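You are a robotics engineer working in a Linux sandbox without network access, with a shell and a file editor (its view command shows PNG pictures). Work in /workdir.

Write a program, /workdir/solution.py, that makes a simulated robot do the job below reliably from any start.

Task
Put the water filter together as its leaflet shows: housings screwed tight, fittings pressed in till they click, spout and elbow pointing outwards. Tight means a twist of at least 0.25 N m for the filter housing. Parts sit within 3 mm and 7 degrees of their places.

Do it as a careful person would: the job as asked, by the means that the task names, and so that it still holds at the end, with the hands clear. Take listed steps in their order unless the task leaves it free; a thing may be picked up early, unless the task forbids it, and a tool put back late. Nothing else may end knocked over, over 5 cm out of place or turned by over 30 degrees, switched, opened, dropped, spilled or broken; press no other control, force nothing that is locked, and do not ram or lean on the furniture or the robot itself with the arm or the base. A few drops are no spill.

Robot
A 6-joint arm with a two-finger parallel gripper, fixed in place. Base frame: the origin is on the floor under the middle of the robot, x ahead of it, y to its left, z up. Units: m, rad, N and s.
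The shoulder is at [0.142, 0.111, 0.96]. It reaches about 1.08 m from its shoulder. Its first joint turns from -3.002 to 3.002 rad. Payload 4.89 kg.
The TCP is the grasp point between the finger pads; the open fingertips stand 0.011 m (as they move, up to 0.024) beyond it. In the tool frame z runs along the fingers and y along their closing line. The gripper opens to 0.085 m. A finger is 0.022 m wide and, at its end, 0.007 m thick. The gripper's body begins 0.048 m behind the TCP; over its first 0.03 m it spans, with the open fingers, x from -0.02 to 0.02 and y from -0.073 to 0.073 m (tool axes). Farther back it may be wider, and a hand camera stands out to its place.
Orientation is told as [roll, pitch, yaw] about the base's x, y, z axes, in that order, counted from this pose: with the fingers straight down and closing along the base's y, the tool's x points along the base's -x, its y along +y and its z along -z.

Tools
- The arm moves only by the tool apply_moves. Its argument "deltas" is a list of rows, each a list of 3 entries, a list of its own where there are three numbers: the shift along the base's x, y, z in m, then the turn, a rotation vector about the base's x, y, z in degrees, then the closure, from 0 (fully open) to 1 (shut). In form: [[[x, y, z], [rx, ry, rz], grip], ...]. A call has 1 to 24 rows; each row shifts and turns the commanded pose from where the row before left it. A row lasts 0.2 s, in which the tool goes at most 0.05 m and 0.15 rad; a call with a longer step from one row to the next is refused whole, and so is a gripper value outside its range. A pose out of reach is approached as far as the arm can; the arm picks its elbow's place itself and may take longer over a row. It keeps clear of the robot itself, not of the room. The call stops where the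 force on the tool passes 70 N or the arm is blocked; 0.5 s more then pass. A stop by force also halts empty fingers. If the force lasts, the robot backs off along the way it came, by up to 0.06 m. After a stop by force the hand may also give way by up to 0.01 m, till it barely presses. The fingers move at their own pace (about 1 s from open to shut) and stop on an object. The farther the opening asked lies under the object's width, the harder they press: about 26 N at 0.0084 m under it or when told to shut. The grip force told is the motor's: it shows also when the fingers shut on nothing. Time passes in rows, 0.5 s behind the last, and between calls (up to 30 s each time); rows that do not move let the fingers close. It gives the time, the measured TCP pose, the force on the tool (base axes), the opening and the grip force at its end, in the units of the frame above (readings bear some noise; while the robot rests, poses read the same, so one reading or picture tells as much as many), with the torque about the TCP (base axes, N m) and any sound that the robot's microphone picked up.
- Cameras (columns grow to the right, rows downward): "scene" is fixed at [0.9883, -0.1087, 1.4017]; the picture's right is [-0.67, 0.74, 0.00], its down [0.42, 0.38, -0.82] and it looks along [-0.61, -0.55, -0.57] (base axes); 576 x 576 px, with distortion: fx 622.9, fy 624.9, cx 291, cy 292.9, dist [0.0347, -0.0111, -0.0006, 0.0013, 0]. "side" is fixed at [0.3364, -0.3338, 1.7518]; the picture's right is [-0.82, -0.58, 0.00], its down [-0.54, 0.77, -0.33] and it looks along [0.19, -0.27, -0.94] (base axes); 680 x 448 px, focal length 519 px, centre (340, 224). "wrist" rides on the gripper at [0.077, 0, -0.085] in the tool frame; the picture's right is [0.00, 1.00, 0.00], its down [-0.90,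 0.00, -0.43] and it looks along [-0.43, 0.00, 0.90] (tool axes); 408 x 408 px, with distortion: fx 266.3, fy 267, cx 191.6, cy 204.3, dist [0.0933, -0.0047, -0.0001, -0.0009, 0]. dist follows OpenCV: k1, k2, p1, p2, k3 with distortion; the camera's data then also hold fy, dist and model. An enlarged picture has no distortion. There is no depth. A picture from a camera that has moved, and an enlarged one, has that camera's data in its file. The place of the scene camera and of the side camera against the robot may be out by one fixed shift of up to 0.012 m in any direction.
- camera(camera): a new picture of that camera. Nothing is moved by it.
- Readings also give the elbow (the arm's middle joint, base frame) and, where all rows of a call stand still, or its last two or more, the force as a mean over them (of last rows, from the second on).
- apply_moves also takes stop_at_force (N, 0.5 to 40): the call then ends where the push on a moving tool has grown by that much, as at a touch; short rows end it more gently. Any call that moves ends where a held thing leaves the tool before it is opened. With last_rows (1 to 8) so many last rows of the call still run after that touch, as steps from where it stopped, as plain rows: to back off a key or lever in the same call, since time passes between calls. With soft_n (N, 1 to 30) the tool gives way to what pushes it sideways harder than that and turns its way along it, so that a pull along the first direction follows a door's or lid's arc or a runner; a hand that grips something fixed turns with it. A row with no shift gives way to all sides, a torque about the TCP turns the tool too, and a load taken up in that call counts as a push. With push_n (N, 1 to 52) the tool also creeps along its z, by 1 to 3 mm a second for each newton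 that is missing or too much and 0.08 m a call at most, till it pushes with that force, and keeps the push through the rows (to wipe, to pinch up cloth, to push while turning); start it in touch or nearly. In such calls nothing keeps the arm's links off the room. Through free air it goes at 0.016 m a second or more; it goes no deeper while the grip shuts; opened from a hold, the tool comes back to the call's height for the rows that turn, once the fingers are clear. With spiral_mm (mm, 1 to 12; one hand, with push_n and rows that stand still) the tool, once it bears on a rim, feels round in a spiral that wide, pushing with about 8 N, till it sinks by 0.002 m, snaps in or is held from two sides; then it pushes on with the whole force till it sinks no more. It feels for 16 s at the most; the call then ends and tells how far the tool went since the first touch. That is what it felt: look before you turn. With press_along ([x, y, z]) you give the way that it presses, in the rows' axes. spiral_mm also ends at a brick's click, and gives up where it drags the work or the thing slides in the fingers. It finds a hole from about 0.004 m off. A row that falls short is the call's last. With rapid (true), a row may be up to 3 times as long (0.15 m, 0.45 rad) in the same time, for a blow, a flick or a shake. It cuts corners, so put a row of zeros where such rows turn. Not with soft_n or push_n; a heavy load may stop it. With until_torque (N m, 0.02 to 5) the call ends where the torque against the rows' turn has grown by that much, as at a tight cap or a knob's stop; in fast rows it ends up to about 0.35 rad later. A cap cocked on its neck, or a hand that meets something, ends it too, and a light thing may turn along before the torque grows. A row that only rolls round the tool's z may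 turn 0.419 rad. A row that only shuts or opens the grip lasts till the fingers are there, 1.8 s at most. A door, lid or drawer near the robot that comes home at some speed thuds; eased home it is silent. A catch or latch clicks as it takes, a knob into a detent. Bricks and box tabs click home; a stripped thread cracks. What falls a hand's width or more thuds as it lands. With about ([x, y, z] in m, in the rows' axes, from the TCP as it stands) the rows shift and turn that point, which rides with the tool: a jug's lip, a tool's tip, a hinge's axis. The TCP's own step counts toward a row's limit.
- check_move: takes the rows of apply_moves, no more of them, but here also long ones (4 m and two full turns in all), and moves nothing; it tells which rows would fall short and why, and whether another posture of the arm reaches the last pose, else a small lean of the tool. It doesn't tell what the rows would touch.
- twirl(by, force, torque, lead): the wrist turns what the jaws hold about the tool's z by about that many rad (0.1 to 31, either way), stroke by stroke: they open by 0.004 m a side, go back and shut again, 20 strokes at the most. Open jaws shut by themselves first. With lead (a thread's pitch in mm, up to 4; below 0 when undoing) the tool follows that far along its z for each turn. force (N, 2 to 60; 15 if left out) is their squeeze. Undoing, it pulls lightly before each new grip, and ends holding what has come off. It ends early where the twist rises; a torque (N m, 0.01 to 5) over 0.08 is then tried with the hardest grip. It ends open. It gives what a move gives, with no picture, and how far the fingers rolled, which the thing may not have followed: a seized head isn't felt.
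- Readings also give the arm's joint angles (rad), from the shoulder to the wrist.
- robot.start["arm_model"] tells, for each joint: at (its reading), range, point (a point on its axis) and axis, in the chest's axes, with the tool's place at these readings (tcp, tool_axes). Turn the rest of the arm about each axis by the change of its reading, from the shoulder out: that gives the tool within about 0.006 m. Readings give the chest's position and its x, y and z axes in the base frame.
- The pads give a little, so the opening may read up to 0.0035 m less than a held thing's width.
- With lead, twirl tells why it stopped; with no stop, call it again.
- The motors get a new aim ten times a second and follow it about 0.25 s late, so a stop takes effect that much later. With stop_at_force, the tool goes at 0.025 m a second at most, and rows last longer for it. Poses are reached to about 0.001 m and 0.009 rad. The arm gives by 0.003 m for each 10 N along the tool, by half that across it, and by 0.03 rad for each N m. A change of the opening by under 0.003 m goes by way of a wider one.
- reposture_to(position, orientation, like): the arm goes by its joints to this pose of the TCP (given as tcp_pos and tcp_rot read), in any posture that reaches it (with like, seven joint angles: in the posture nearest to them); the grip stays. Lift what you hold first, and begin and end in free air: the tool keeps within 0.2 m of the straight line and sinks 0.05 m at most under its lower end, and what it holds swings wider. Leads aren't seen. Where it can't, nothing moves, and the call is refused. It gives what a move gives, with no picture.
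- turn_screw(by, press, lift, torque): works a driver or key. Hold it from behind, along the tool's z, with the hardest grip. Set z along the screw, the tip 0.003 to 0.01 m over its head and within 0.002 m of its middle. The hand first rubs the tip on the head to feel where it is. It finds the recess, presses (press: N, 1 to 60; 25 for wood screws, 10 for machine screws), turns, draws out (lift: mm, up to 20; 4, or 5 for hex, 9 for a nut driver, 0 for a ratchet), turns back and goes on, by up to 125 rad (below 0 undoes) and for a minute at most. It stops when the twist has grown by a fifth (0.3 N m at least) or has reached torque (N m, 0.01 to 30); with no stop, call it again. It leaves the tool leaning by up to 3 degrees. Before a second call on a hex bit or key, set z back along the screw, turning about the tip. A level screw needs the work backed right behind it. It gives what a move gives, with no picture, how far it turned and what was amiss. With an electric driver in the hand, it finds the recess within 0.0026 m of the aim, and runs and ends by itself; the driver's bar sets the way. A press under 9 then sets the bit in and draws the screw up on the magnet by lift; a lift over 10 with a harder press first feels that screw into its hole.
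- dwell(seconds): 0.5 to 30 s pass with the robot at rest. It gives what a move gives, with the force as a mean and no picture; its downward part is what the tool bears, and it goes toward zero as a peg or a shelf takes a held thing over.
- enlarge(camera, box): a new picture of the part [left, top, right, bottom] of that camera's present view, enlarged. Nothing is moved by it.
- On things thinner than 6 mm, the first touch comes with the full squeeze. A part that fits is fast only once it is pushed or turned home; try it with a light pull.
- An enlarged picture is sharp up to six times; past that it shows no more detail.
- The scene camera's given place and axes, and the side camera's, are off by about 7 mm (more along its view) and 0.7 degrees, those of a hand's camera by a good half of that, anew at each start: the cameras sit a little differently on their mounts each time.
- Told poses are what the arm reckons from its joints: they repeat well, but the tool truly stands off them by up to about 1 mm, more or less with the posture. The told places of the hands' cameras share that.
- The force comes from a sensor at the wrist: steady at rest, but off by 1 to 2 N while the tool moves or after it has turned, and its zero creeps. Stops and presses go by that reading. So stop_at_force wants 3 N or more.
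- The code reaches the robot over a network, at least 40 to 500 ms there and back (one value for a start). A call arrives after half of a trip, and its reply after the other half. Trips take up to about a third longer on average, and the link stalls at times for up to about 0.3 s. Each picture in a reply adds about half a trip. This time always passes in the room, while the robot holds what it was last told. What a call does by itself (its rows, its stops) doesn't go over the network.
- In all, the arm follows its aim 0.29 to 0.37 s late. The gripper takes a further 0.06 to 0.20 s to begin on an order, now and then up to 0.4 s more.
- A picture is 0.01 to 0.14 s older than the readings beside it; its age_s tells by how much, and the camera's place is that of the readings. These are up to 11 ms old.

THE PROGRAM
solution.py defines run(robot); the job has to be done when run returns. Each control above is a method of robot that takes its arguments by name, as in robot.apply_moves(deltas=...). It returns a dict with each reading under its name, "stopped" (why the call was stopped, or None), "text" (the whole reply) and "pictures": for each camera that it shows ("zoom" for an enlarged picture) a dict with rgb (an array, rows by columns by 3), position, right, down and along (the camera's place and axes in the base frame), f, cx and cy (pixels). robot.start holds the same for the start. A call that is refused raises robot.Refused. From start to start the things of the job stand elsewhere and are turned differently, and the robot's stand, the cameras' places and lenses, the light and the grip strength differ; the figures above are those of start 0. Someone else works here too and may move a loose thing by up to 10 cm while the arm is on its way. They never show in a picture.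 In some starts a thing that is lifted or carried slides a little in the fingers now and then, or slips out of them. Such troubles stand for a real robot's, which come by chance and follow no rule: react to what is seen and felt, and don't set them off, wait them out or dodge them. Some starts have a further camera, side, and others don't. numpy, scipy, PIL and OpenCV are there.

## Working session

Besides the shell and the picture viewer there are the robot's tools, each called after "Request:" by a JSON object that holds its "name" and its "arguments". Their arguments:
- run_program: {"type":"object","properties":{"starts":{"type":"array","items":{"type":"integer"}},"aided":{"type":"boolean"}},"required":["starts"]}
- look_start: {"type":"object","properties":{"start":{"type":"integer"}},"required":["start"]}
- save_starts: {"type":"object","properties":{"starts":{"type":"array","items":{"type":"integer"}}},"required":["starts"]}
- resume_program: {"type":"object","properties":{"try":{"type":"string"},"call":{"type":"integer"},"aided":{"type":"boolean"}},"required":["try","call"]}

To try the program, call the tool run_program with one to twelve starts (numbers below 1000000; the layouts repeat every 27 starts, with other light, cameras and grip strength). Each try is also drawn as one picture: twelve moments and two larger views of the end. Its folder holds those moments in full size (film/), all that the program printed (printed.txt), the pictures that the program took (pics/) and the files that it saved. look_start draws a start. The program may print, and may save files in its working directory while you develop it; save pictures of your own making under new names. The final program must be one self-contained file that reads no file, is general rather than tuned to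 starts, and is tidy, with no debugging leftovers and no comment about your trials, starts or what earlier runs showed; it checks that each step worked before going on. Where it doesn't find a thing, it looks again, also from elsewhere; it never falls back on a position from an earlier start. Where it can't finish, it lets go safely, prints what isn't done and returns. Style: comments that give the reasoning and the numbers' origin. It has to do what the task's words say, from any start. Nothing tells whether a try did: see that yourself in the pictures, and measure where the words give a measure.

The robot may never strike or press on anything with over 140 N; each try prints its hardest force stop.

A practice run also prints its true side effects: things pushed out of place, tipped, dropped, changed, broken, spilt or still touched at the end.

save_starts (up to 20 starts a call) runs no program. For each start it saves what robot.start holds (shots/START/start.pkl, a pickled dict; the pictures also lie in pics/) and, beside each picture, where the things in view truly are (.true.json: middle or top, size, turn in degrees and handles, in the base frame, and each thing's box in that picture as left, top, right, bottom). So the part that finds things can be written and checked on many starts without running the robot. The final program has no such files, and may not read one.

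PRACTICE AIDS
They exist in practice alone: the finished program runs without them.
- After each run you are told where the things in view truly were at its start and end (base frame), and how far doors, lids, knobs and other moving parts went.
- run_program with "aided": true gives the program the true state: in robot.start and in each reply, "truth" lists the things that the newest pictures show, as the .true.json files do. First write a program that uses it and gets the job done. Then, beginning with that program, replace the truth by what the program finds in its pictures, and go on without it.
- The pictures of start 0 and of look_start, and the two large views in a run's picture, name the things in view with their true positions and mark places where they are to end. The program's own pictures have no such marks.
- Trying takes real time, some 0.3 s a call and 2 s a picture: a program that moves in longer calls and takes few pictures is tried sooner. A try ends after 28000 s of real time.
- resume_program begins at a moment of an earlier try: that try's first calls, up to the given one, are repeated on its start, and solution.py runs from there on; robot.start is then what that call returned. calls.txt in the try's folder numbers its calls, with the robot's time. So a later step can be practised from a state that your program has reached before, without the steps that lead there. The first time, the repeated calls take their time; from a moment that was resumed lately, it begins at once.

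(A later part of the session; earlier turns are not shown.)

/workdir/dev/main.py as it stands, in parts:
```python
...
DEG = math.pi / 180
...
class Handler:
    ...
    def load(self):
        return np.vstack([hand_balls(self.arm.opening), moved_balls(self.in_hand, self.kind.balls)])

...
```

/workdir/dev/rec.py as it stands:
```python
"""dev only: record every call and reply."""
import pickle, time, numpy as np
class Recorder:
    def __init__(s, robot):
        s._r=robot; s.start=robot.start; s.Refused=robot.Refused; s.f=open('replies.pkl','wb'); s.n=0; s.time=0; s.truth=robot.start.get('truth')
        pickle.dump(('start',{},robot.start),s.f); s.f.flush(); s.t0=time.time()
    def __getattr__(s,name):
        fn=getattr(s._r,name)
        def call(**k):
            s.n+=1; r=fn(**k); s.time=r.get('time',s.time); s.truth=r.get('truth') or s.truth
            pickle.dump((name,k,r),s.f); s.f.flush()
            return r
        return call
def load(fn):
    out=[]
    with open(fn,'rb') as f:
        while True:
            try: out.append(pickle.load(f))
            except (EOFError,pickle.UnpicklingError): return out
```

Request:
{"name": "run_program", "arguments": {"starts": [87,89,90,91,92,93,94,95], "aided": true}}

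```text
start 87: the program ran to its end; ended at 2237 s after 1279 calls; force stops 0; side effects: none; picture: runs/037_start87/film.png
truly, at the start (base frame, m): filter base middle [0.486, -0.603, 0.771], turned -179.0 degrees; housing seal middle [0.491, -0.751, 0.743], turned -113.0 degrees; sediment cartridge middle [0.526, -0.497, 0.789], turned -94.0 degrees; cartridge bung middle [0.502, -0.383, 0.749], turned 31.0 degrees; housing seal middle [0.398, -0.743, 0.743], turned 140.0 degrees; carbon cartridge middle [0.772, -0.776, 0.789], turned -39.0 degrees; cartridge bung middle [0.627, -0.438, 0.761], turned -102.0 degrees; housing seal middle [0.258, -0.77, 0.743], turned -60.0 degrees; mineral cartridge middle [0.752, -0.517, 0.789], turned 120.0 degrees; cartridge bung middle [0.361, -0.407, 0.749], turned -77.0 degrees; filter housing middle [0.28, -0.558, 0.809], turned 179.0 degrees; filter housing middle [0.218, -0.65, 0.809], turned 163.0 degrees; filter housing middle [0.173, -0.466, 0.809], turned -160.0 degrees; inlet elbow middle [0.688, -0.479, 0.749], turned 124.0 degrees; pressure meter middle [0.303, -0.684, 0.76], turned -33.0 degrees; flush stopper middle [0.297, -0.504, 0.756], turned -169.0 degrees
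truly, at the end (base frame, m): filter base middle [0.485, -0.603, 0.771], turned -179.0 degrees; housing seal middle [0.574, -0.629, 0.771], turned -113.0 degrees; sediment cartridge middle [0.574, -0.629, 0.837], turned -97.0 degrees; cartridge bung middle [0.574, -0.63, 0.886], turned 45.0 degrees; housing seal middle [0.398, -0.631, 0.771], turned 141.0 degrees; carbon cartridge middle [0.486, -0.63, 0.837], turned -55.0 degrees; cartridge bung middle [0.398, -0.632, 0.886], turned -120.0 degrees; housing seal middle [0.485, -0.63, 0.771], turned 1.0 degrees; mineral cartridge middle [0.398, -0.631, 0.837], turned 92.0 degrees; cartridge bung middle [0.486, -0.63, 0.886], turned -41.0 degrees; filter housing middle [0.574, -0.629, 0.844], turned 157.0 degrees; filter housing middle [0.486, -0.63, 0.844], turned 173.0 degrees; filter housing middle [0.398, -0.631, 0.844], turned 51.0 degrees; inlet elbow middle [0.701, -0.474, 0.749], turned 131.0 degrees; pressure meter middle [0.54, -0.562, 0.789], turned -107.0 degrees; flush stopper middle [0.485, -0.563, 0.785], turned -149.0 degrees
seal: a seal seems to have moved
housing: stopped in row 11: the held thing left the tool; the commanded pose is now the measured one
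housing: it met something over its seat
inlet elbow: it does not go into its seat
inlet elbow: it does not go into its seat
inlet elbow: it does not go into its seat
inlet elbow: it does not go into its seat
inlet elbow: it does not go into its seat
inlet elbow: it does not go into its seat
inlet elbow: it does not go into its seat
inlet elbow: it does not go into its seat
Not done: inlet elbow
sim 2237 real 2008

start 89: the program ran to its end; ended at 1305 s after 578 calls; force stops 0; side effects: none; picture: runs/037_start89/film.png
truly, at the start (base frame, m): filter base middle [0.547, 0.476, 0.771], turned 91.0 degrees; housing seal middle [0.535, 0.671, 0.743], turned 52.0 degrees; sediment cartridge middle [0.653, 0.466, 0.789], turned -87.0 degrees; cartridge bung middle [0.468, 0.709, 0.749], turned -47.0 degrees; housing seal middle [0.695, 0.384, 0.743], turned -136.0 degrees; carbon cartridge middle [0.666, 0.719, 0.789], turned -161.0 degrees; cartridge bung middle [0.431, 0.338, 0.749], turned 133.0 degrees; housing seal middle [0.719, 0.292, 0.743], turned 100.0 degrees; mineral cartridge middle [0.385, 0.733, 0.789], turned 32.0 degrees; cartridge bung middle [0.332, 0.295, 0.749], turned -139.0 degrees; filter housing middle [0.459, 0.2, 0.809], turned -124.0 degrees; filter housing middle [0.564, 0.162, 0.809], turned -137.0 degrees; filter housing middle [0.785, 0.21, 0.809], turned 174.0 degrees; inlet elbow middle [0.498, 0.305, 0.749], turned -156.0 degrees; pressure meter middle [0.331, 0.398, 0.76], turned 102.0 degrees; flush stopper middle [0.444, 0.26, 0.749], turned -112.0 degrees
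truly, at the end (base frame, m): filter base middle [0.547, 0.476, 0.771], turned 90.0 degrees; housing seal middle [0.521, 0.388, 0.771], turned 33.0 degrees; sediment cartridge middle [0.52, 0.388, 0.837], turned -85.0 degrees; cartridge bung middle [0.52, 0.476, 0.886], turned -64.0 degrees; housing seal middle [0.519, 0.563, 0.771], turned -106.0 degrees; carbon cartridge middle [0.52, 0.476, 0.837], turned -175.0 degrees; cartridge bung middle [0.519, 0.564, 0.886], turned 172.0 degrees; housing seal middle [0.52, 0.476, 0.771], turned 120.0 degrees; mineral cartridge middle [0.52, 0.564, 0.837], turned 21.0 degrees; cartridge bung middle [0.52, 0.389, 0.886], turned -139.0 degrees; filter housing middle [0.52, 0.388, 0.844], turned -121.0 degrees; filter housing middle [0.519, 0.564, 0.844], turned -96.0 degrees; filter housing middle [0.52, 0.476, 0.844], turned -175.0 degrees; inlet elbow middle [0.587, 0.358, 0.79], turned 90.0 degrees; pressure meter middle [0.587, 0.421, 0.789], turned -153.0 degrees; flush stopper middle [0.587, 0.476, 0.785], turned 41.0 degrees
seal: a seal seems to have moved
The filter is assembled.
sim 1305 real 1236

start 90: the program ran to its end; ended at 1483 s after 575 calls; force stops 0; side effects: none; picture: runs/037_start90/film.png
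truly, at the start (base frame, m): filter base middle [0.5, -0.343, 0.771], turned -135.0 degrees; housing seal middle [0.633, -0.382, 0.743], turned -15.0 degrees; sediment cartridge middle [0.557, -0.071, 0.789], turned 25.0 degrees; cartridge bung middle [0.742, -0.229, 0.749], turned 86.0 degrees; housing seal middle [0.574, -0.442, 0.743], turned -143.0 degrees; carbon cartridge middle [0.661, -0.14, 0.789], turned -106.0 degrees; cartridge bung middle [0.728, -0.169, 0.749], turned 89.0 degrees; housing seal middle [0.544, -0.556, 0.743], turned -144.0 degrees; mineral cartridge middle [0.842, -0.277, 0.789], turned 51.0 degrees; cartridge bung middle [0.326, -0.228, 0.749], turned -54.0 degrees; filter housing middle [0.214, -0.419, 0.809], turned 107.0 degrees; filter housing middle [0.333, -0.454, 0.809], turned -56.0 degrees; filter housing middle [0.477, -0.613, 0.809], turned 140.0 degrees; inlet elbow middle [0.497, -0.175, 0.749], turned 4.0 degrees; pressure meter middle [0.321, -0.355, 0.76], turned -109.0 degrees; flush stopper middle [0.471, -0.237, 0.756], turned 12.0 degrees
truly, at the end (base frame, m): filter base middle [0.5, -0.344, 0.771], turned -136.0 degrees; housing seal middle [0.519, -0.363, 0.771], turned -1.0 degrees; sediment cartridge middle [0.581, -0.302, 0.837], turned 7.0 degrees; cartridge bung middle [0.581, -0.302, 0.886], turned 67.0 degrees; housing seal middle [0.581, -0.302, 0.771], turned -115.0 degrees; carbon cartridge middle [0.519, -0.363, 0.837], turned -124.0 degrees; cartridge bung middle [0.518, -0.363, 0.886], turned -30.0 degrees; housing seal middle [0.456, -0.424, 0.771], turned -114.0 degrees; mineral cartridge middle [0.456, -0.425, 0.837], turned 18.0 degrees; cartridge bung middle [0.456, -0.425, 0.886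], turned -60.0 degrees; filter housing middle [0.456, -0.424, 0.844], turned 113.0 degrees; filter housing middle [0.582, -0.301, 0.844], turned -37.0 degrees; filter housing middle [0.519, -0.363, 0.844], turned 144.0 degrees; inlet elbow middle [0.557, -0.232, 0.79], turned -136.0 degrees; pressure meter middle [0.511, -0.276, 0.789], turned 43.0 degrees; flush stopper middle [0.472, -0.315, 0.785], turned 19.0 degrees
inlet elbow: the hand met something on its way down
The filter is assembled.
sim 1483 real 1333

start 91: the program ran to its end; ended at 1551 s after 674 calls; force stops 0; side effects: none; picture: runs/037_start91/film.png
truly, at the start (base frame, m): filter base middle [0.454, -0.636, 0.771], turned -177.0 degrees; housing seal middle [0.536, -0.806, 0.743], turned 174.0 degrees; sediment cartridge middle [0.721, -0.717, 0.789], turned -92.0 degrees; cartridge bung middle [0.719, -0.554, 0.749], turned -103.0 degrees; housing seal middle [0.462, -0.783, 0.743], turned -178.0 degrees; carbon cartridge middle [0.656, -0.682, 0.789], turned -154.0 degrees; cartridge bung middle [0.28, -0.58, 0.749], turned -123.0 degrees; housing seal middle [0.24, -0.826, 0.743], turned -21.0 degrees; mineral cartridge middle [0.669, -0.589, 0.789], turned 2.0 degrees; cartridge bung middle [0.475, -0.789, 0.75], turned 29.0 degrees; filter housing middle [0.212, -0.541, 0.809], turned 112.0 degrees; filter housing middle [0.207, -0.636, 0.809], turned -5.0 degrees; filter housing middle [0.336, -0.805, 0.809], turned 57.0 degrees; inlet elbow middle [0.427, -0.775, 0.75], turned -106.0 degrees; pressure meter middle [0.256, -0.463, 0.76], turned 119.0 degrees; flush stopper middle [0.222, -0.738, 0.756], turned 166.0 degrees
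truly, at the end (base frame, m): filter base middle [0.454, -0.635, 0.771], turned -177.0 degrees; housing seal middle [0.455, -0.662, 0.771], turned 163.0 degrees; sediment cartridge middle [0.543, -0.659, 0.837], turned -107.0 degrees; cartridge bung middle [0.543, -0.659, 0.886], turned -113.0 degrees; housing seal middle [0.367, -0.667, 0.771], turned -179.0 degrees; carbon cartridge middle [0.455, -0.662, 0.837], turned -165.0 degrees; cartridge bung middle [0.368, -0.667, 0.886], turned -31.0 degrees; housing seal middle [0.543, -0.658, 0.771], turned 43.0 degrees; mineral cartridge middle [0.368, -0.667, 0.837], turned -14.0 degrees; cartridge bung middle [0.455, -0.662, 0.886], turned 8.0 degrees; filter housing middle [0.455, -0.662, 0.844], turned 96.0 degrees; filter housing middle [0.543, -0.658, 0.844], turned 7.0 degrees; filter housing middle [0.367, -0.666, 0.844], turned 38.0 degrees; inlet elbow middle [0.57, -0.59, 0.79], turned 179.0 degrees; pressure meter middle [0.507, -0.593, 0.789], turned 33.0 degrees; flush stopper middle [0.452, -0.595, 0.785], turned 167.0 degrees
housing: stopped in row 8: the held thing left the tool; the commanded pose is now the measured one
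The filter is assembled.
sim 1551 real 1405

start 92: the program ran to its end; ended at 1358 s after 625 calls; force stops 0; side effects: none; picture: runs/037_start92/film.png
truly, at the start (base frame, m): filter base middle [0.483, -0.62, 0.771], turned -176.0 degrees; housing seal middle [0.617, -0.78, 0.743], turned 100.0 degrees; sediment cartridge middle [0.803, -0.497, 0.789], turned -87.0 degrees; cartridge bung middle [0.698, -0.509, 0.749], turned 131.0 degrees; housing seal middle [0.511, -0.786, 0.743], turned -175.0 degrees; carbon cartridge middle [0.672, -0.656, 0.789], turned -60.0 degrees; cartridge bung middle [0.291, -0.399, 0.749], turned 132.0 degrees; housing seal middle [0.427, -0.785, 0.743], turned 0.0 degrees; mineral cartridge middle [0.75, -0.614, 0.789], turned 95.0 degrees; cartridge bung middle [0.581, -0.395, 0.749], turned 59.0 degrees; filter housing middle [0.264, -0.476, 0.809], turned 10.0 degrees; filter housing middle [0.283, -0.66, 0.809], turned 150.0 degrees; filter housing middle [0.321, -0.771, 0.809], turned -97.0 degrees; inlet elbow middle [0.368, -0.488, 0.749], turned -29.0 degrees; pressure meter middle [0.555, -0.472, 0.76], turned -176.0 degrees; flush stopper middle [0.264, -0.579, 0.756], turned -30.0 degrees
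truly, at the end (base frame, m): filter base middle [0.484, -0.62, 0.771], turned -177.0 degrees; housing seal middle [0.397, -0.652, 0.771], turned 27.0 degrees; sediment cartridge middle [0.573, -0.642, 0.837], turned -101.0 degrees; cartridge bung middle [0.573, -0.642, 0.886], turned 115.0 degrees; housing seal middle [0.486, -0.647, 0.771], turned -175.0 degrees; carbon cartridge middle [0.486, -0.647, 0.837], turned -73.0 degrees; cartridge bung middle [0.397, -0.653, 0.886], turned -87.0 degrees; housing seal middle [0.573, -0.642, 0.771], turned 1.0 degrees; mineral cartridge middle [0.398, -0.653, 0.837], turned 69.0 degrees; cartridge bung middle [0.486, -0.647, 0.886], turned 81.0 degrees; filter housing middle [0.573, -0.642, 0.844], turned 27.0 degrees; filter housing middle [0.485, -0.647, 0.844], turned 161.0 degrees; filter housing middle [0.397, -0.653, 0.844], turned -86.0 degrees; inlet elbow middle [0.599, -0.574, 0.79], turned -179.0 degrees; pressure meter middle [0.536, -0.577, 0.789], turned -23.0 degrees; flush stopper middle [0.481, -0.58, 0.785], turned -33.0 degrees
bung: it does not go into its seat
The filter is assembled.
sim 1358 real 1278

start 93: the program ran to its end; ended at 1192 s after 557 calls; force stops 0; side effects: none; picture: runs/037_start93/film.png
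truly, at the start (base frame, m): filter base middle [0.55, 0.445, 0.771], turned -90.0 degrees; housing seal middle [0.698, 0.507, 0.743], turned -135.0 degrees; sediment cartridge middle [0.475, 0.691, 0.789], turned -110.0 degrees; cartridge bung middle [0.649, 0.596, 0.749], turned -16.0 degrees; housing seal middle [0.729, 0.191, 0.743], turned -62.0 degrees; carbon cartridge middle [0.569, 0.69, 0.789], turned -115.0 degrees; cartridge bung middle [0.568, 0.625, 0.749], turned 31.0 degrees; housing seal middle [0.732, 0.395, 0.743], turned -70.0 degrees; mineral cartridge middle [0.413, 0.716, 0.789], turned 1.0 degrees; cartridge bung middle [0.566, 0.213, 0.749], turned 100.0 degrees; filter housing middle [0.459, 0.206, 0.809], turned -142.0 degrees; filter housing middle [0.734, 0.277, 0.809], turned -106.0 degrees; filter housing middle [0.632, 0.252, 0.809], turned -86.0 degrees; inlet elbow middle [0.442, 0.614, 0.749], turned -177.0 degrees; pressure meter middle [0.344, 0.317, 0.76], turned 103.0 degrees; flush stopper middle [0.513, 0.273, 0.756], turned 147.0 degrees
truly, at the end (base frame, m): filter base middle [0.55, 0.445, 0.771], turned -90.0 degrees; housing seal middle [0.577, 0.532, 0.771], turned -132.0 degrees; sediment cartridge middle [0.577, 0.532, 0.837], turned -102.0 degrees; cartridge bung middle [0.577, 0.445, 0.886], turned 6.0 degrees; housing seal middle [0.576, 0.356, 0.771], turned -81.0 degrees; carbon cartridge middle [0.577, 0.445, 0.837], turned -131.0 degrees; cartridge bung middle [0.577, 0.531, 0.886], turned 20.0 degrees; housing seal middle [0.577, 0.445, 0.771], turned -55.0 degrees; mineral cartridge middle [0.576, 0.357, 0.837], turned -40.0 degrees; cartridge bung middle [0.576, 0.357, 0.886], turned -42.0 degrees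; filter housing middle [0.576, 0.357, 0.844], turned -136.0 degrees; filter housing middle [0.577, 0.445, 0.844], turned -99.0 degrees; filter housing middle [0.577, 0.533, 0.844], turned -72.0 degrees; inlet elbow middle [0.511, 0.563, 0.79], turned -90.0 degrees; pressure meter middle [0.51, 0.5, 0.789], turned 65.0 degrees; flush stopper middle [0.51, 0.445, 0.785], turned 87.0 degrees
The filter is assembled.
sim 1192 real 1165

start 94: the program ran to its end; ended at 499 s after 291 calls; force stops 0; side effects: none; picture: runs/037_start94/film.png
truly, at the start (base frame, m): filter base middle [0.557, 0.483, 0.771], turned -92.0 degrees; housing seal middle [0.515, 0.772, 0.743], turned -126.0 degrees; sediment cartridge middle [0.485, 0.655, 0.789], turned -91.0 degrees; cartridge bung middle [0.337, 0.343, 0.749], turned 167.0 degrees; housing seal middle [0.615, 0.769, 0.743], turned -149.0 degrees; carbon cartridge middle [0.62, 0.693, 0.789], turned -90.0 degrees; cartridge bung middle [0.436, 0.27, 0.749], turned 125.0 degrees; housing seal middle [0.72, 0.414, 0.743], turned 146.0 degrees; mineral cartridge middle [0.406, 0.749, 0.789], turned 171.0 degrees; cartridge bung middle [0.466, 0.77, 0.749], turned 165.0 degrees; filter housing middle [0.359, 0.267, 0.809], turned -36.0 degrees; filter housing middle [0.537, 0.263, 0.809], turned -166.0 degrees; filter housing middle [0.632, 0.265, 0.809], turned 65.0 degrees; inlet elbow middle [0.34, 0.485, 0.749], turned 126.0 degrees; pressure meter middle [0.447, 0.399, 0.76], turned 96.0 degrees; flush stopper middle [0.656, 0.366, 0.756], turned -98.0 degrees
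truly, at the end (base frame, m): filter base middle [0.557, 0.483, 0.771], turned -92.0 degrees; housing seal middle [0.584, 0.482, 0.771], turned -143.0 degrees; sediment cartridge middle [0.485, 0.655, 0.789], turned -91.0 degrees; cartridge bung middle [0.337, 0.343, 0.749], turned 167.0 degrees; housing seal middle [0.578, 0.393, 0.784], turned -148.0 degrees; carbon cartridge middle [0.62, 0.693, 0.789], turned -90.0 degrees; cartridge bung middle [0.436, 0.27, 0.749], turned 125.0 degrees; housing seal middle [0.587, 0.57, 0.771], turned 160.0 degrees; mineral cartridge middle [0.406, 0.749, 0.789], turned 171.0 degrees; cartridge bung middle [0.466, 0.77, 0.749], turned 165.0 degrees; filter housing middle [0.359, 0.267, 0.809], turned -36.0 degrees; filter housing middle [0.537, 0.263, 0.809], turned -166.0 degrees; filter housing middle [0.632, 0.265, 0.809], turned 65.0 degrees; inlet elbow middle [0.34, 0.485, 0.749], turned 126.0 degrees; pressure meter middle [0.447, 0.399, 0.76], turned 96.0 degrees; flush stopper middle [0.656, 0.366, 0.756], turned -98.0 degrees
seal: it does not seem to sit right
seal: it does not seem to sit right
seal: it does not seem to sit right
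seal: it does not seem to sit right
Not done: seal, sediment cartridge, carbon cartridge, mineral cartridge, bung, bung, bung, housing, housing, housing, pressure meter, flush stopper, valve, spout, inlet elbow
sim 499 real 522

start 95: the program ran to its end; ended at 1800 s after 872 calls; force stops 0; side effects: none; picture: runs/037_start95/film.png
truly, at the start (base frame, m): filter base middle [0.407, -0.709, 0.771], turned -74.0 degrees; housing seal middle [0.564, -0.823, 0.743], turned -16.0 degrees; sediment cartridge middle [0.557, -0.565, 0.789], turned 3.0 degrees; cartridge bung middle [0.61, -0.456, 0.749], turned 81.0 degrees; housing seal middle [0.718, -0.728, 0.743], turned -5.0 degrees; carbon cartridge middle [0.579, -0.625, 0.789], turned 163.0 degrees; cartridge bung middle [0.579, -0.7, 0.749], turned 63.0 degrees; housing seal middle [0.248, -0.886, 0.743], turned -48.0 degrees; mineral cartridge middle [0.646, -0.679, 0.789], turned -47.0 degrees; cartridge bung middle [0.711, -0.573, 0.749], turned 115.0 degrees; filter housing middle [0.244, -0.563, 0.809], turned -176.0 degrees; filter housing middle [0.25, -0.656, 0.809], turned 95.0 degrees; filter housing middle [0.242, -0.755, 0.809], turned 1.0 degrees; inlet elbow middle [0.348, -0.441, 0.749], turned 74.0 degrees; pressure meter middle [0.204, -0.488, 0.76], turned 135.0 degrees; flush stopper middle [0.432, -0.432, 0.756], turned 2.0 degrees
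truly, at the end (base frame, m): filter base middle [0.408, -0.707, 0.771], turned -74.0 degrees; housing seal middle [0.458, -0.785, 0.771], turned 14.0 degrees; sediment cartridge middle [0.41, -0.616, 0.837], turned -16.0 degrees; cartridge bung middle [0.458, -0.785, 0.886], turned -176.0 degrees; housing seal middle [0.434, -0.7, 0.771], turned 16.0 degrees; carbon cartridge middle [0.435, -0.701, 0.837], turned -105.0 degrees; cartridge bung middle [0.434, -0.701, 0.886], turned 8.0 degrees; housing seal middle [0.41, -0.615, 0.771], turned -66.0 degrees; mineral cartridge middle [0.458, -0.785, 0.837], turned -58.0 degrees; cartridge bung middle [0.41, -0.616, 0.886], turned 96.0 degrees; filter housing middle [0.41, -0.615, 0.844], turned -171.0 degrees; filter housing middle [0.434, -0.7, 0.844], turned 101.0 degrees; filter housing middle [0.458, -0.785, 0.844], turned 3.0 degrees; inlet elbow middle [0.338, -0.605, 0.79], turned -74.0 degrees; pressure meter middle [0.355, -0.665, 0.789], turned -145.0 degrees; flush stopper middle [0.37, -0.718, 0.785], turned 82.0 degrees
carbon cartridge: stopped in row 9: the held thing left the tool; the commanded pose is now the measured one
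The filter is assembled.
sim 1800 real 1565
```

```bash
cd /workdir/runs; grep -v INIT 037_start94/log.txt | sed 's/  */ /g' | cut -c1-190 | head -90
```

```text
 44 60 study spout True best 0.80 moved[0.1 -0.6 -1.1]
 44 60 search; lost: []
 59 88 search; lost: []
 59 88 mount [4.5 0.1 4.1] leaflet [30.0 416.0]
 64 105 study seal True best 0.91 moved[-0.1 0.1 0.0]err[-0.1 -0.6 -0.2] tilt 0/0
 64 105 take seal cost 1.6 0,0,0,0 lean 0,0 play 0.006 -> ('filter base', '[-88.0 27.0 28.0]')
 72 118 hover [-0.5 0.5] open 54.4/54.5 settle [0.9 -0.0 0.0] [0.6 -0.7 -0.8] score 0.91 err[0.3 0.9 -1.2] tilt 1/1
 75 123 watch best 0.87 slid [0.0 0.0 0.0] [-0.0 -0.0 -0.0] open 54.4 err[0.3 0.8 -1.5] tilt 0/1
 76 123 sight [-0.2 0.5]
 78 130 press 4 left [0.4 -0.9 -0.1] F [1.1 -0.3 0.2] []
 82 136 sight [0.1 0.2]
 82 136 inspect ok best 0.90 err[-0.1 -0.1 -0.2] tilt 0/0
 82 136 MOUNT seal True real 233
 86 145 study seal True best 0.89 moved[0.0 0.2 -0.0]err[-0.1 -0.2 -0.3] tilt 0/0
 86 145 take seal cost 1.7 0,0,0,0 lean 0,0 play 0.006 -> ('filter base', '[0.0 27.0 28.0]')
 94 157 hover [-0.2 0.1] open 54.7/54.5 settle [-0.3 0.2 -0.0] [0.0 -0.6 -0.1] score 0.91 err[-0.7 0.1 -1.3] tilt 1/1
 97 162 watch best 0.87 slid [0.0 0.0 0.0] [-0.0 -0.0 0.0] open 54.7 err[-0.2 0.7 -1.4] tilt 0/1
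 98 162 sight [-0.2 0.5]
 100 169 press 4 left [0.0 -0.5 -0.1] F [-0.1 0.4 0.6] []
 104 174 sight [-0.1 0.4]
 104 174 inspect ok best 0.94 err[-0.7 -0.1 -0.2] tilt 0/0
 104 174 MOUNT seal True real 264
 108 185 study seal True best 0.91 moved[0.0 -0.3 0.0]err[-0.3 -0.3 -0.2] tilt 0/0
 108 185 take seal cost 2.5 0,0,-8,4 lean 8,8 play 0.006 -> ('filter base', '[88.0 27.0 28.0]')
 117 200 hover [-0.2 0.3] open 54.7/54.5 settle [-0.4 0.3 0.0] [0.0 -0.2 0.2] score 0.90 err[-0.9 0.3 -1.2] tilt 0/0
 120 206 watch best 0.87 slid [0.0 0.0 0.0] [-0.0 0.0 0.0] open 54.7 err[-1.0 -0.1 -0.9] tilt 0/0
 121 206 sight [-0.3 0.4]
 123 210 press 4 left [-0.1 0.1 17.6] F [0.0 0.2 -0.1] []
 125 212 watch best 0.87 slid [0.4 0.1 -0.5] [-0.4 0.5 0.0] open 54.7 err[-0.8 0.0 -1.0] tilt 0/1
 126 212 sight [-0.5 0.3]
 128 217 press 4 left [0.6 -0.0 12.6] F [0.1 -0.5 0.1] []
 129 219 press 8 left [0.6 -0.3 12.4] F [-0.4 -0.1 0.1] []
 131 221 watch best 0.41 slid [-0.1 -0.0 -7.7] [0.0 -0.1 0.0] open 54.7 err[0.2 0.5 -8.7] tilt 0/18
 132 221 sight [-0.4 0.3]
 134 226 press 4 left [0.6 -0.4 4.1] F [1.1 0.0 0.1] []
 138 232 sight [0.1 0.3]
 140 238 sight [-0.1 -0.2]
 143 247 sight [-0.4 -0.2]
 143 247 TROUBLE in inspect it does not seem to sit right
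 147 255 base best 0.85 [-0.1 -0.2] -0.0 err[-0.8 -0.1 0.0] tilt 0/0
 151 261 study seal True best 0.64 moved[0.2 0.3 -0.0]err[0.9 1.3 -13.3] tilt 0/18
 151 261 take seal cost 2.8 0,0,0,0 lean 0,0 play 0.006 -> ('filter base', '[88.0 27.0 28.0]')
 159 276 hover [-0.1 0.9] open 54.7/54.5 settle [0.0 0.4 -0.0] [0.0 -0.0 0.3] score 0.42 err[0.8 2.6 -13.3] tilt 0/18
 162 282 watch best 0.38 slid [0.0 0.0 0.0] [-0.0 -0.0 -0.0] open 54.7 err[1.6 -0.0 -14.0] tilt 0/18
 163 282 sight [-0.1 0.6]
 165 288 press 4 left [0.7 0.3 -0.4] F [0.4 -0.3 -0.5] []
 169 294 sight [0.3 0.2]
 171 300 sight [0.2 0.1]
 174 309 sight [-0.2 0.4]
 174 309 TROUBLE in inspect it does not seem to sit right
 178 316 base best 0.84 [0.2 0.2] 0.0 err[-0.5 0.1 0.0] tilt 0/0
 182 324 study seal True best 0.67 moved[0.9 -0.2 0.0]err[2.5 -1.3 -13.2] tilt 0/22
 182 324 take seal cost 2.8 0,0,0,0 lean 0,0 play 0.006 -> ('filter base', '[88.0 27.0 28.0]')
 190 338 hover [-0.4 0.1] open 54.4/54.5 settle [0.1 0.3 -0.0] [-0.0 -0.0 0.3] score 0.70 err[2.3 -1.0 -13.3] tilt 0/22
 193 344 watch best 0.38 slid [0.0 0.0 0.0] [0.0 -0.0 0.0] open 54.4 err[0.3 2.7 -13.7] tilt 1/22
 194 344 sight [-0.5 0.3]
 196 351 press 4 left [1.0 -0.1 -0.3] F [-0.3 -0.1 -0.6] []
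 200 357 sight [-0.4 0.0]
 202 363 sight [-0.2 -0.2]
 205 372 sight [-0.2 -0.6]
 205 372 TROUBLE in inspect it does not seem to sit right
 209 379 base best 0.83 [-0.0 -0.1] -0.0 err[-0.6 -0.1 0.0] tilt 0/0
 213 386 study seal True best 0.70 moved[0.6 -0.7 0.0]err[1.4 1.4 -13.2] tilt 0/23
 213 386 take seal cost 2.8 0,0,0,0 lean 0,0 play 0.006 -> ('filter base', '[88.0 27.0 28.0]')
 221 400 hover [1.6 -2.4] open 51.7/54.5 settle [-0.3 0.2 0.0] [-0.1 -0.0 0.3] score 0.62 err[2.8 -0.9 -13.2] tilt 0/23
 224 404 watch best 0.34 slid [0.0 0.0 0.0] [0.0 0.0 -0.0] open 51.2 err[2.7 -0.8 -13.3] tilt 0/23
 225 404 sight [0.0 0.7]
 227 409 press 4 left [-0.1 -0.3 16.7] F [0.1 -0.2 0.5] []
 228 410 press 8 left [-0.0 -0.5 16.4] F [0.6 -0.8 0.9] []
 230 412 watch best 0.31 slid [0.0 0.0 0.0] [0.0 0.0 0.0] open 51.2 err[2.6 -1.4 -13.5] tilt 0/23
 231 412 sight [-0.1 0.8]
 233 417 press 4 left [0.4 -0.5 16.4] F [-0.3 -0.5 1.0] []
 234 418 press 8 left [0.3 -0.8 16.1] F [0.5 -0.5 0.3] []
 236 420 watch best 0.32 slid [0.0 0.0 0.0] [0.0 0.0 0.0] open 51.2 err[2.7 -1.0 -13.9] tilt 0/23
 237 420 sight [0.2 0.9]
 239 424 press 4 left [-0.1 -0.2 17.1] F [0.0 0.3 0.7] []
 240 426 press 8 left [-0.0 -0.2 17.0] F [0.0 -0.2 0.8] []
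 242 428 watch best 0.31 slid [0.0 0.0 0.0] [0.0 0.0 -0.0] open 51.2 err[2.2 -1.2 -13.4] tilt 0/23
 243 428 sight [0.1 0.8]
 245 432 press 4 left [0.4 -0.3 16.5] F [-0.8 -0.7 0.2] []
 246 434 press 8 left [0.5 -0.5 16.5] F [0.9 0.1 0.0] []
 248 435 watch best 0.29 slid [0.0 0.0 0.0] [0.0 0.0 -0.0] open 51.2 err[2.9 -1.4 -13.6] tilt 0/23
 249 435 sight [0.0 0.8]
 251 440 press 4 left [0.6 -0.0 17.2] F [-0.8 0.0 0.1] []
 252 441 press 8 left [0.6 -0.0 16.9] F [0.2 0.8 1.0] []
 254 443 watch best 0.31 slid [0.0 0.0 0.0] [0.0 0.0 0.0] open 51.2 err[2.7 -1.6 -13.2] tilt 1/23
 255 443 sight [0.1 0.8]
 257 448 press 4 left [0.8 -0.6 17.1] F [0.5 0.4 0.3] []
 258 449 press 8 left [0.9 -0.6 17.1] F [0.0 -0.6 0.6] []
 260 451 watch best 0.31 slid [0.0 0.0 0.0] [0.0 0.0 -0.0] open 51.2 err[2.5 -1.6 -13.7] tilt 0/23
```

```bash
cd /workdir/runs; awk '/MOUNT valve/{p=1} p' 037_start87/log.txt | sed 's/  */ /g' | cut -c1-170 | head -70
```

```text
 571 1206 MOUNT valve True real 1155
 575 1215 study inlet elbow True best 0.75 moved[0.1 -0.4 0.0]err[-0.7 1.0 0.4] tilt 90/90
 575 1215 take inlet elbow cost 2.5 1,90,-60,0 lean 30,60 play 0.006 -> ('rack', '[52.0 0.0 6.8]')
 583 1234 hover [-0.3 -0.3] open 35.9/35.5 settle [-0.2 0.1 0.0] [-0.1 0.0 -0.5] score 0.80 err[-1.1 0.7 0.5] tilt 90/90
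 587 1243 watch best 0.78 slid [0.0 0.0 0.0] [0.0 0.0 0.0] open 35.5 err[-0.8 0.4 -0.0] tilt 0/0
 588 1243 sight [0.2 4.1]
 590 1247 press 6 left [-0.1 0.3 15.0] F [0.2 0.3 0.0] []
 592 1248 watch best 0.77 slid [0.0 0.0 0.0] [0.0 0.0 0.0] open 35.5 err[-0.1 0.9 -0.4] tilt 0/0
 593 1248 sight [-0.0 -1.1]
 595 1253 press 6 left [0.4 -0.3 15.1] F [0.2 -0.1 0.5] []
 597 1254 watch best 0.77 slid [0.0 0.0 0.0] [0.0 0.0 0.0] open 35.5 err[-0.8 0.5 -0.7] tilt 0/0
 598 1254 sight [-0.3 3.5]
 600 1258 press 6 left [0.8 -0.4 14.8] F [-0.1 0.3 0.5] []
 602 1260 watch best 0.77 slid [0.0 0.0 0.0] [0.0 0.0 0.0] open 35.5 err[-0.5 0.9 -0.1] tilt 0/0
 603 1260 sight [0.6 0.5]
 605 1264 press 6 left [0.5 0.2 14.7] F [-0.2 -0.1 0.5] []
 607 1265 watch best 0.78 slid [0.0 0.0 0.0] [0.0 0.0 0.0] open 35.5 err[-0.6 0.2 -0.7] tilt 0/0
 608 1265 sight [0.1 3.3]
 610 1270 press 6 left [0.4 -0.2 15.0] F [0.1 0.2 0.9] []
 612 1271 watch best 0.77 slid [0.0 0.0 0.0] [0.0 0.0 0.0] open 35.5 err[0.1 0.7 -0.2] tilt 0/1
 613 1271 sight [0.0 -0.2]
 615 1276 press 6 left [-0.1 0.2 15.0] F [0.4 -0.1 0.8] []
 617 1277 watch best 0.77 slid [0.0 0.0 0.0] [0.0 0.0 0.0] open 35.5 err[-0.8 0.8 -0.6] tilt 0/1
 618 1277 sight [0.2 4.0]
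 620 1281 press 6 left [0.9 0.1 14.8] F [0.2 0.2 0.6] []
 622 1283 watch best 0.77 slid [0.0 0.0 0.0] [0.0 0.0 0.0] open 35.5 err[-1.0 0.2 -0.3] tilt 1/1
 623 1283 sight [0.1 -1.0]
 625 1287 press 6 left [0.5 0.4 14.9] F [0.3 -0.1 0.4] []
 627 1288 watch best 0.77 slid [0.0 0.0 0.0] [0.0 0.0 0.0] open 35.5 err[-0.4 0.4 -0.9] tilt 0/1
 628 1288 sight [0.4 3.9]
 630 1292 press 6 left [0.4 -0.1 14.9] F [0.4 -0.1 0.3] []
 632 1294 watch best 0.78 slid [0.0 0.0 0.0] [0.0 0.0 0.0] open 35.5 err[-0.8 0.0 -0.3] tilt 0/1
 633 1294 sight [-0.1 0.9]
 635 1298 press 6 left [-0.1 -0.4 14.9] F [0.4 -0.2 1.1] []
 637 1299 watch best 0.75 slid [0.0 0.0 0.0] [0.0 0.0 0.0] open 35.5 err[-0.9 0.1 0.1] tilt 0/1
 638 1299 sight [0.1 3.3]
 640 1304 press 6 left [0.2 -0.0 14.8] F [0.1 0.0 0.5] []
 641 1305 TROUBLE in set_in it does not go into its seat
 645 1314 watch best 0.79 slid [0.0 0.0 0.0] [0.0 0.0 0.0] open 35.5 err[-0.8 1.1 0.4] tilt 90/90
 647 1317 press 4.0 left [0.7 -0.5 -0.1] F [0.1 -0.5 0.6] []
 658 1328 base best 0.77 [0.0 0.0] 0.0 err[-0.6 0.4 0.0] tilt 0/0
 662 1336 study inlet elbow True best 0.73 moved[0.7 0.3 0.0]err[-0.0 1.3 0.4] tilt 90/90
 662 1336 take inlet elbow cost 2.6 1,270,60,0 lean 30,60 play 0.006 -> ('rack', '[52.0 0.0 6.8]')
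 670 1356 hover [0.2 0.1] open 35.9/35.5 settle [1.0 0.6 0.1] [0.1 0.6 -0.2] score 0.67 err[1.2 0.9 0.5] tilt 90/90
 674 1365 watch best 0.79 slid [-1.5 0.3 -3.3] [0.1 0.2 3.8] open 35.9 err[-2.2 1.2 -1.0] tilt 1/1
 675 1365 sight [0.0 -1.4]
 677 1369 press 6 left [0.9 -0.1 14.6] F [-0.1 0.2 1.1] []
 679 1370 watch best 0.80 slid [0.0 0.0 0.0] [0.0 0.0 0.0] open 35.9 err[-2.2 1.2 -1.2] tilt 0/1
 680 1370 sight [1.4 -0.9]
 682 1374 press 6 left [-0.0 0.3 14.6] F [0.3 -0.4 0.6] []
 684 1376 watch best 0.80 slid [0.0 0.0 0.0] [0.0 0.0 0.0] open 35.9 err[-1.8 1.2 -0.9] tilt 0/1
 685 1376 sight [-0.1 0.8]
 687 1380 press 6 left [0.5 0.5 14.6] F [-0.1 -0.3 0.8] []
 689 1381 watch best 0.79 slid [0.0 0.0 0.0] [0.0 0.0 -0.0] open 35.9 err[-1.6 1.3 -0.3] tilt 0/1
 690 1381 sight [0.2 -1.2]
 692 1386 press 6 left [0.1 -0.0 14.8] F [0.3 -0.3 0.6] []
 694 1387 watch best 0.81 slid [0.0 0.0 0.0] [-0.0 -0.0 -0.0] open 35.9 err[-1.6 1.1 -0.8] tilt 0/0
 695 1387 sight [0.2 0.4]
 697 1391 press 6 left [0.2 0.1 14.7] F [0.1 0.2 1.0] []
 699 1393 watch best 0.79 slid [0.0 0.0 0.0] [0.0 0.0 0.0] open 35.9 err[-1.7 1.9 -0.4] tilt 0/1
 700 1393 sight [-0.3 -1.1]
 702 1397 press 6 left [0.3 -0.9 14.7] F [0.2 0.0 0.6] []
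 704 1398 watch best 0.80 slid [0.0 0.0 0.0] [0.0 -0.0 0.0] open 35.9 err[-1.8 1.6 -0.9] tilt 0/0
 705 1398 sight [0.6 0.2]
 707 1402 press 6 left [-0.4 -0.2 14.7] F [0.2 0.0 1.0] []
 709 1404 watch best 0.80 slid [0.0 0.0 0.0] [-0.0 0.0 0.0] open 35.9 err[-1.9 0.9 -1.0] tilt 0/1
 710 1404 sight [-0.0 0.9]
 712 1408 press 6 left [-0.4 0.1 14.8] F [-0.1 -0.3 1.1] []
 714 1410 watch best 0.81 slid [0.0 0.0 0.0] [-0.0 0.0 0.0] open 35.9 err[-2.1 1.5 -0.3] tilt 0/0
 715 1410 sight [-0.0 -0.7]
```

```bash
cd /workdir/dev; cat t_pics.py; python3 t_pics.py 037_start87 587 588 593 598 603 675 680 685
```

```text
"""t_pics.py run call call ... : the pictures with believed outlines"""
from tools import *
run=sys.argv[1]; ims=[]
for c in sys.argv[2:]:
    plain=c.endswith('p'); c=int(c.rstrip('p'))
    calls=[s['n'] for s in load(f'/workdir/runs/{run}/states.pkl') if s['tag']=='picture']; c=min(calls,key=lambda n:abs(n-c))
    v=view_at(run,c); S=v.S; kinds=[BASE,RACK,RODS]+LOOSE; items=[]
    for i,(k,p) in enumerate(zip(kinds,S['poses'])):
        if i==S['held']: p=S['pose']@S['in_hand']
        if p is not None and not plain: items.append((k,p))
    im=draw(v,items); im=cv2.resize(im,(440,440),interpolation=cv2.INTER_AREA); cv2.putText(im,'%d %s'%(c,S['caller']),(4,14),0,.5,(0,255,0)); ims.append(im)
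sheet(ims,3)
```

View /workdir/m.png

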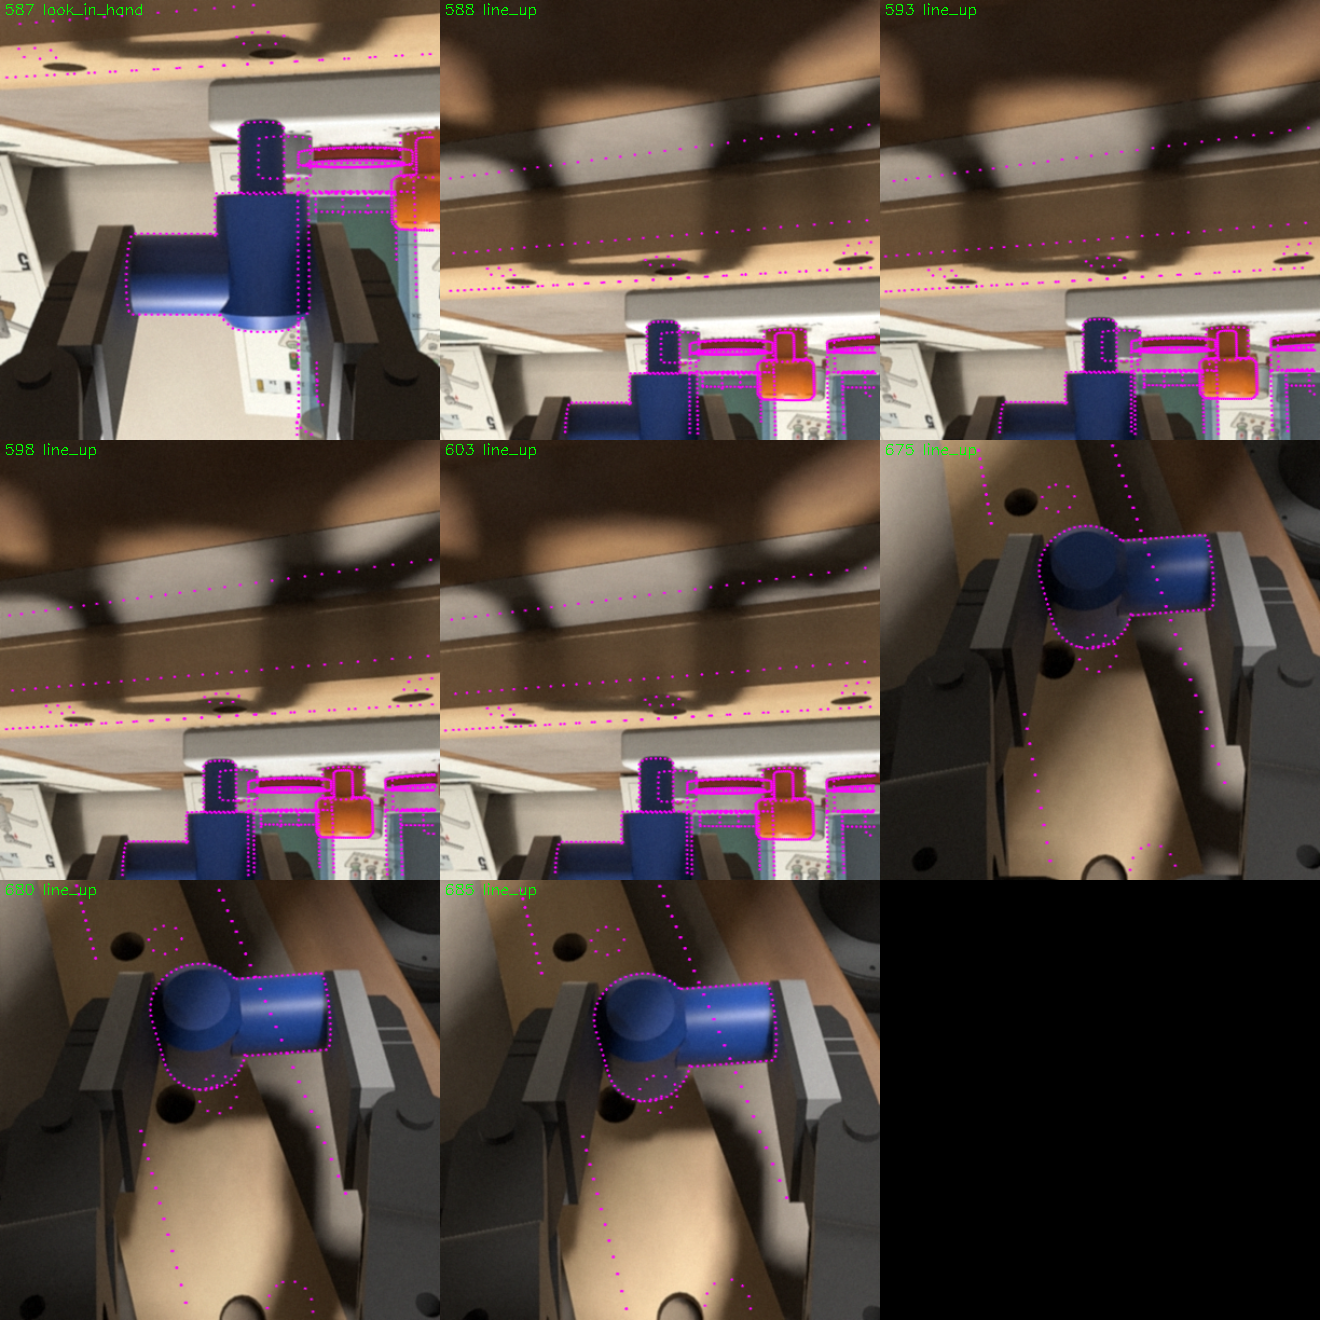

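```bash
cd /workdir/dev; grep -n "TROUBLE\|MOUNT\|check lost\|take " ../runs/037_start87/log.txt | sed 's/  */ /g' | cut -c1-150 | head -48; python3 - <<'E'
from tools import *
SS=load('/workdir/runs/037_start87/states.pkl')
last=None
for s in SS:
    p=s['poses'][1]
    if p is not None and (last is None or abs(p-last).max()>1e-5): print(s['n'],s['tag'],(p[:3,3]*1e3).round(1),round(math.atan2(p[1,0],p[0,0])/DEG,2)); last=p
L=load('/workdir/runs/037_start87/replies.pkl')
print(sorted({t['name'] for r in L for t in (r[2].get('truth') or [])}))
E
```

```text
25: 66 115 take seal cost 1.6 0,0,0,0 lean 0,0 play 0.006 -> ('filter base', '[-88.0 27.0 28.0]')
26: 69 120 check lost ['seal']
27: 69 120 TROUBLE in take a seal seems to have moved
32: 93 159 take seal cost 1.6 0,0,0,0 lean 0,0 play 0.006 -> ('filter base', '[-88.0 27.0 28.0]')
39: 111 185 MOUNT seal True real 260
41: 116 198 take seal cost 1.6 0,0,0,0 lean 0,0 play 0.006 -> ('filter base', '[0.0 27.0 28.0]')
48: 134 227 MOUNT seal True real 294
50: 139 240 take seal cost 1.6 0,0,0,0 lean 0,0 play 0.006 -> ('filter base', '[88.0 27.0 28.0]')
57: 157 270 MOUNT seal True real 327
59: 162 282 take sediment cartridge cost 0.0 0,0,0,0 lean 0,0 play 0.006 -> ('filter base', '[-88.0 27.0 47.8]')
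66: 180 311 MOUNT sediment cartridge True real 355
68: 184 318 take carbon cartridge cost 1.9 0,0,-38,0 lean 38,38 play 0.006 -> ('filter base', '[0.0 27.0 47.8]')
75: 203 353 MOUNT carbon cartridge True real 384
77: 208 365 take mineral cartridge cost 0.0 0,0,0,0 lean 0,0 play 0.006 -> ('filter base', '[88.0 27.0 47.8]')
84: 226 398 MOUNT mineral cartridge True real 417
86: 230 411 take bung cost 0.9 0,0,0,0 lean 0,0 play 0.006 -> ('sediment cartridge', '[0.0 0.0 89.0]')
93: 248 440 MOUNT bung True real 453
95: 252 450 take bung cost 1.6 0,0,0,-10 lean 0,0 play 0.006 -> ('carbon cartridge', '[0.0 0.0 89.0]')
102: 271 482 MOUNT bung True real 487
104: 276 495 take bung cost 1.5 0,0,0,0 lean 0,0 play 0.006 -> ('mineral cartridge', '[0.0 0.0 89.0]')
112: 295 525 MOUNT bung True real 524
114: 299 533 take housing cost 0.0 0,0,0,0 lean 0,0 play 0.006 -> ('filter base', '[-88.0 27.0 41.0]')
116: 309 549 TROUBLE in bring stopped in row 11: the held thing left the tool; the commanded pose is now the measured one
117: 320 557 check lost ['flush stopper']
123: 337 608 take housing cost 0.0 0,0,0,0 lean 0,0 play 0.006 -> ('filter base', '[-88.0 27.0 41.0]')
134: 365 715 MOUNT housing True real 702
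136: 369 724 take housing cost 0.0 0,0,0,0 lean 0,0 play 0.006 -> ('filter base', '[0.0 27.0 41.0]')
147: 397 833 MOUNT housing True real 815
149: 401 842 take housing cost 2.7 0,0,-60,4 lean 29,60 play 0.006 -> ('filter base', '[88.0 27.0 41.0]')
153: 417 871 TROUBLE in bring it met something over its seat
158: 433 904 take housing cost 3.9 1,0,-60,-7 lean 30,60 play 0.006 -> ('rack', '[250.0 50.0 0.0]')
163: 454 941 take housing cost 0.0 0,0,0,0 lean 0,0 play 0.006 -> ('filter base', '[88.0 27.0 41.0]')
174: 482 1046 MOUNT housing True real 1020
176: 487 1054 take pressure meter cost 0.4 0,0,-8,-4 lean 8,8 play 0.006 -> ('filter base', '[-55.0 -40.0 29.0]')
183: 505 1087 MOUNT pressure meter True real 1055
185: 510 1100 take flush stopper cost 0.0 0,0,-90,0 lean 0,0 play 0.006 -> ('rack', '[250.0 234.0 9.3]')
190: 529 1131 take flush stopper cost 3.2 0,0,-60,4 lean 30,60 play 0.006 -> ('filter base', '[0.0 -40.0 29.0]')
197: 548 1164 MOUNT flush stopper True real 1119
199: 553 1176 take valve cost 1.0 0,0,-8,-4 lean 8,8 play 0.006 -> ('filter base', '[55.0 -40.0 29.0]')
206: 571 1206 MOUNT valve True real 1155
208: 575 1215 take inlet elbow cost 2.5 1,90,-60,0 lean 30,60 play 0.006 -> ('rack', '[52.0 0.0 6.8]')
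243: 641 1305 TROUBLE in set_in it does not go into its seat
248: 662 1336 take inlet elbow cost 2.6 1,270,60,0 lean 30,60 play 0.006 -> ('rack', '[52.0 0.0 6.8]')
283: 728 1427 TROUBLE in set_in it does not go into its seat
288: 749 1466 take inlet elbow cost 2.5 1,90,-60,0 lean 30,60 play 0.006 -> ('rack', '[0.0 0.0 6.8]')
323: 815 1554 TROUBLE in set_in it does not go into its seat
328: 836 1585 take inlet elbow cost 2.6 1,270,60,0 lean 30,60 play 0.006 -> ('rack', '[0.0 0.0 6.8]')
363: 902 1676 TROUBLE in set_in it does not go into its seat
16 picture [ 442.5 -438.   740. ] -179.4
44 picture [ 443.5 -437.8  740. ] 179.97
62 begin [ 443.2 -438.   740. ] -179.88
['carbon cartridge', 'cartridge bung', 'filter base', 'filter housing', 'flush stopper', 'housing seal', 'inlet elbow', 'mineral cartridge', 'pressure meter', 'sediment cartridge']
```

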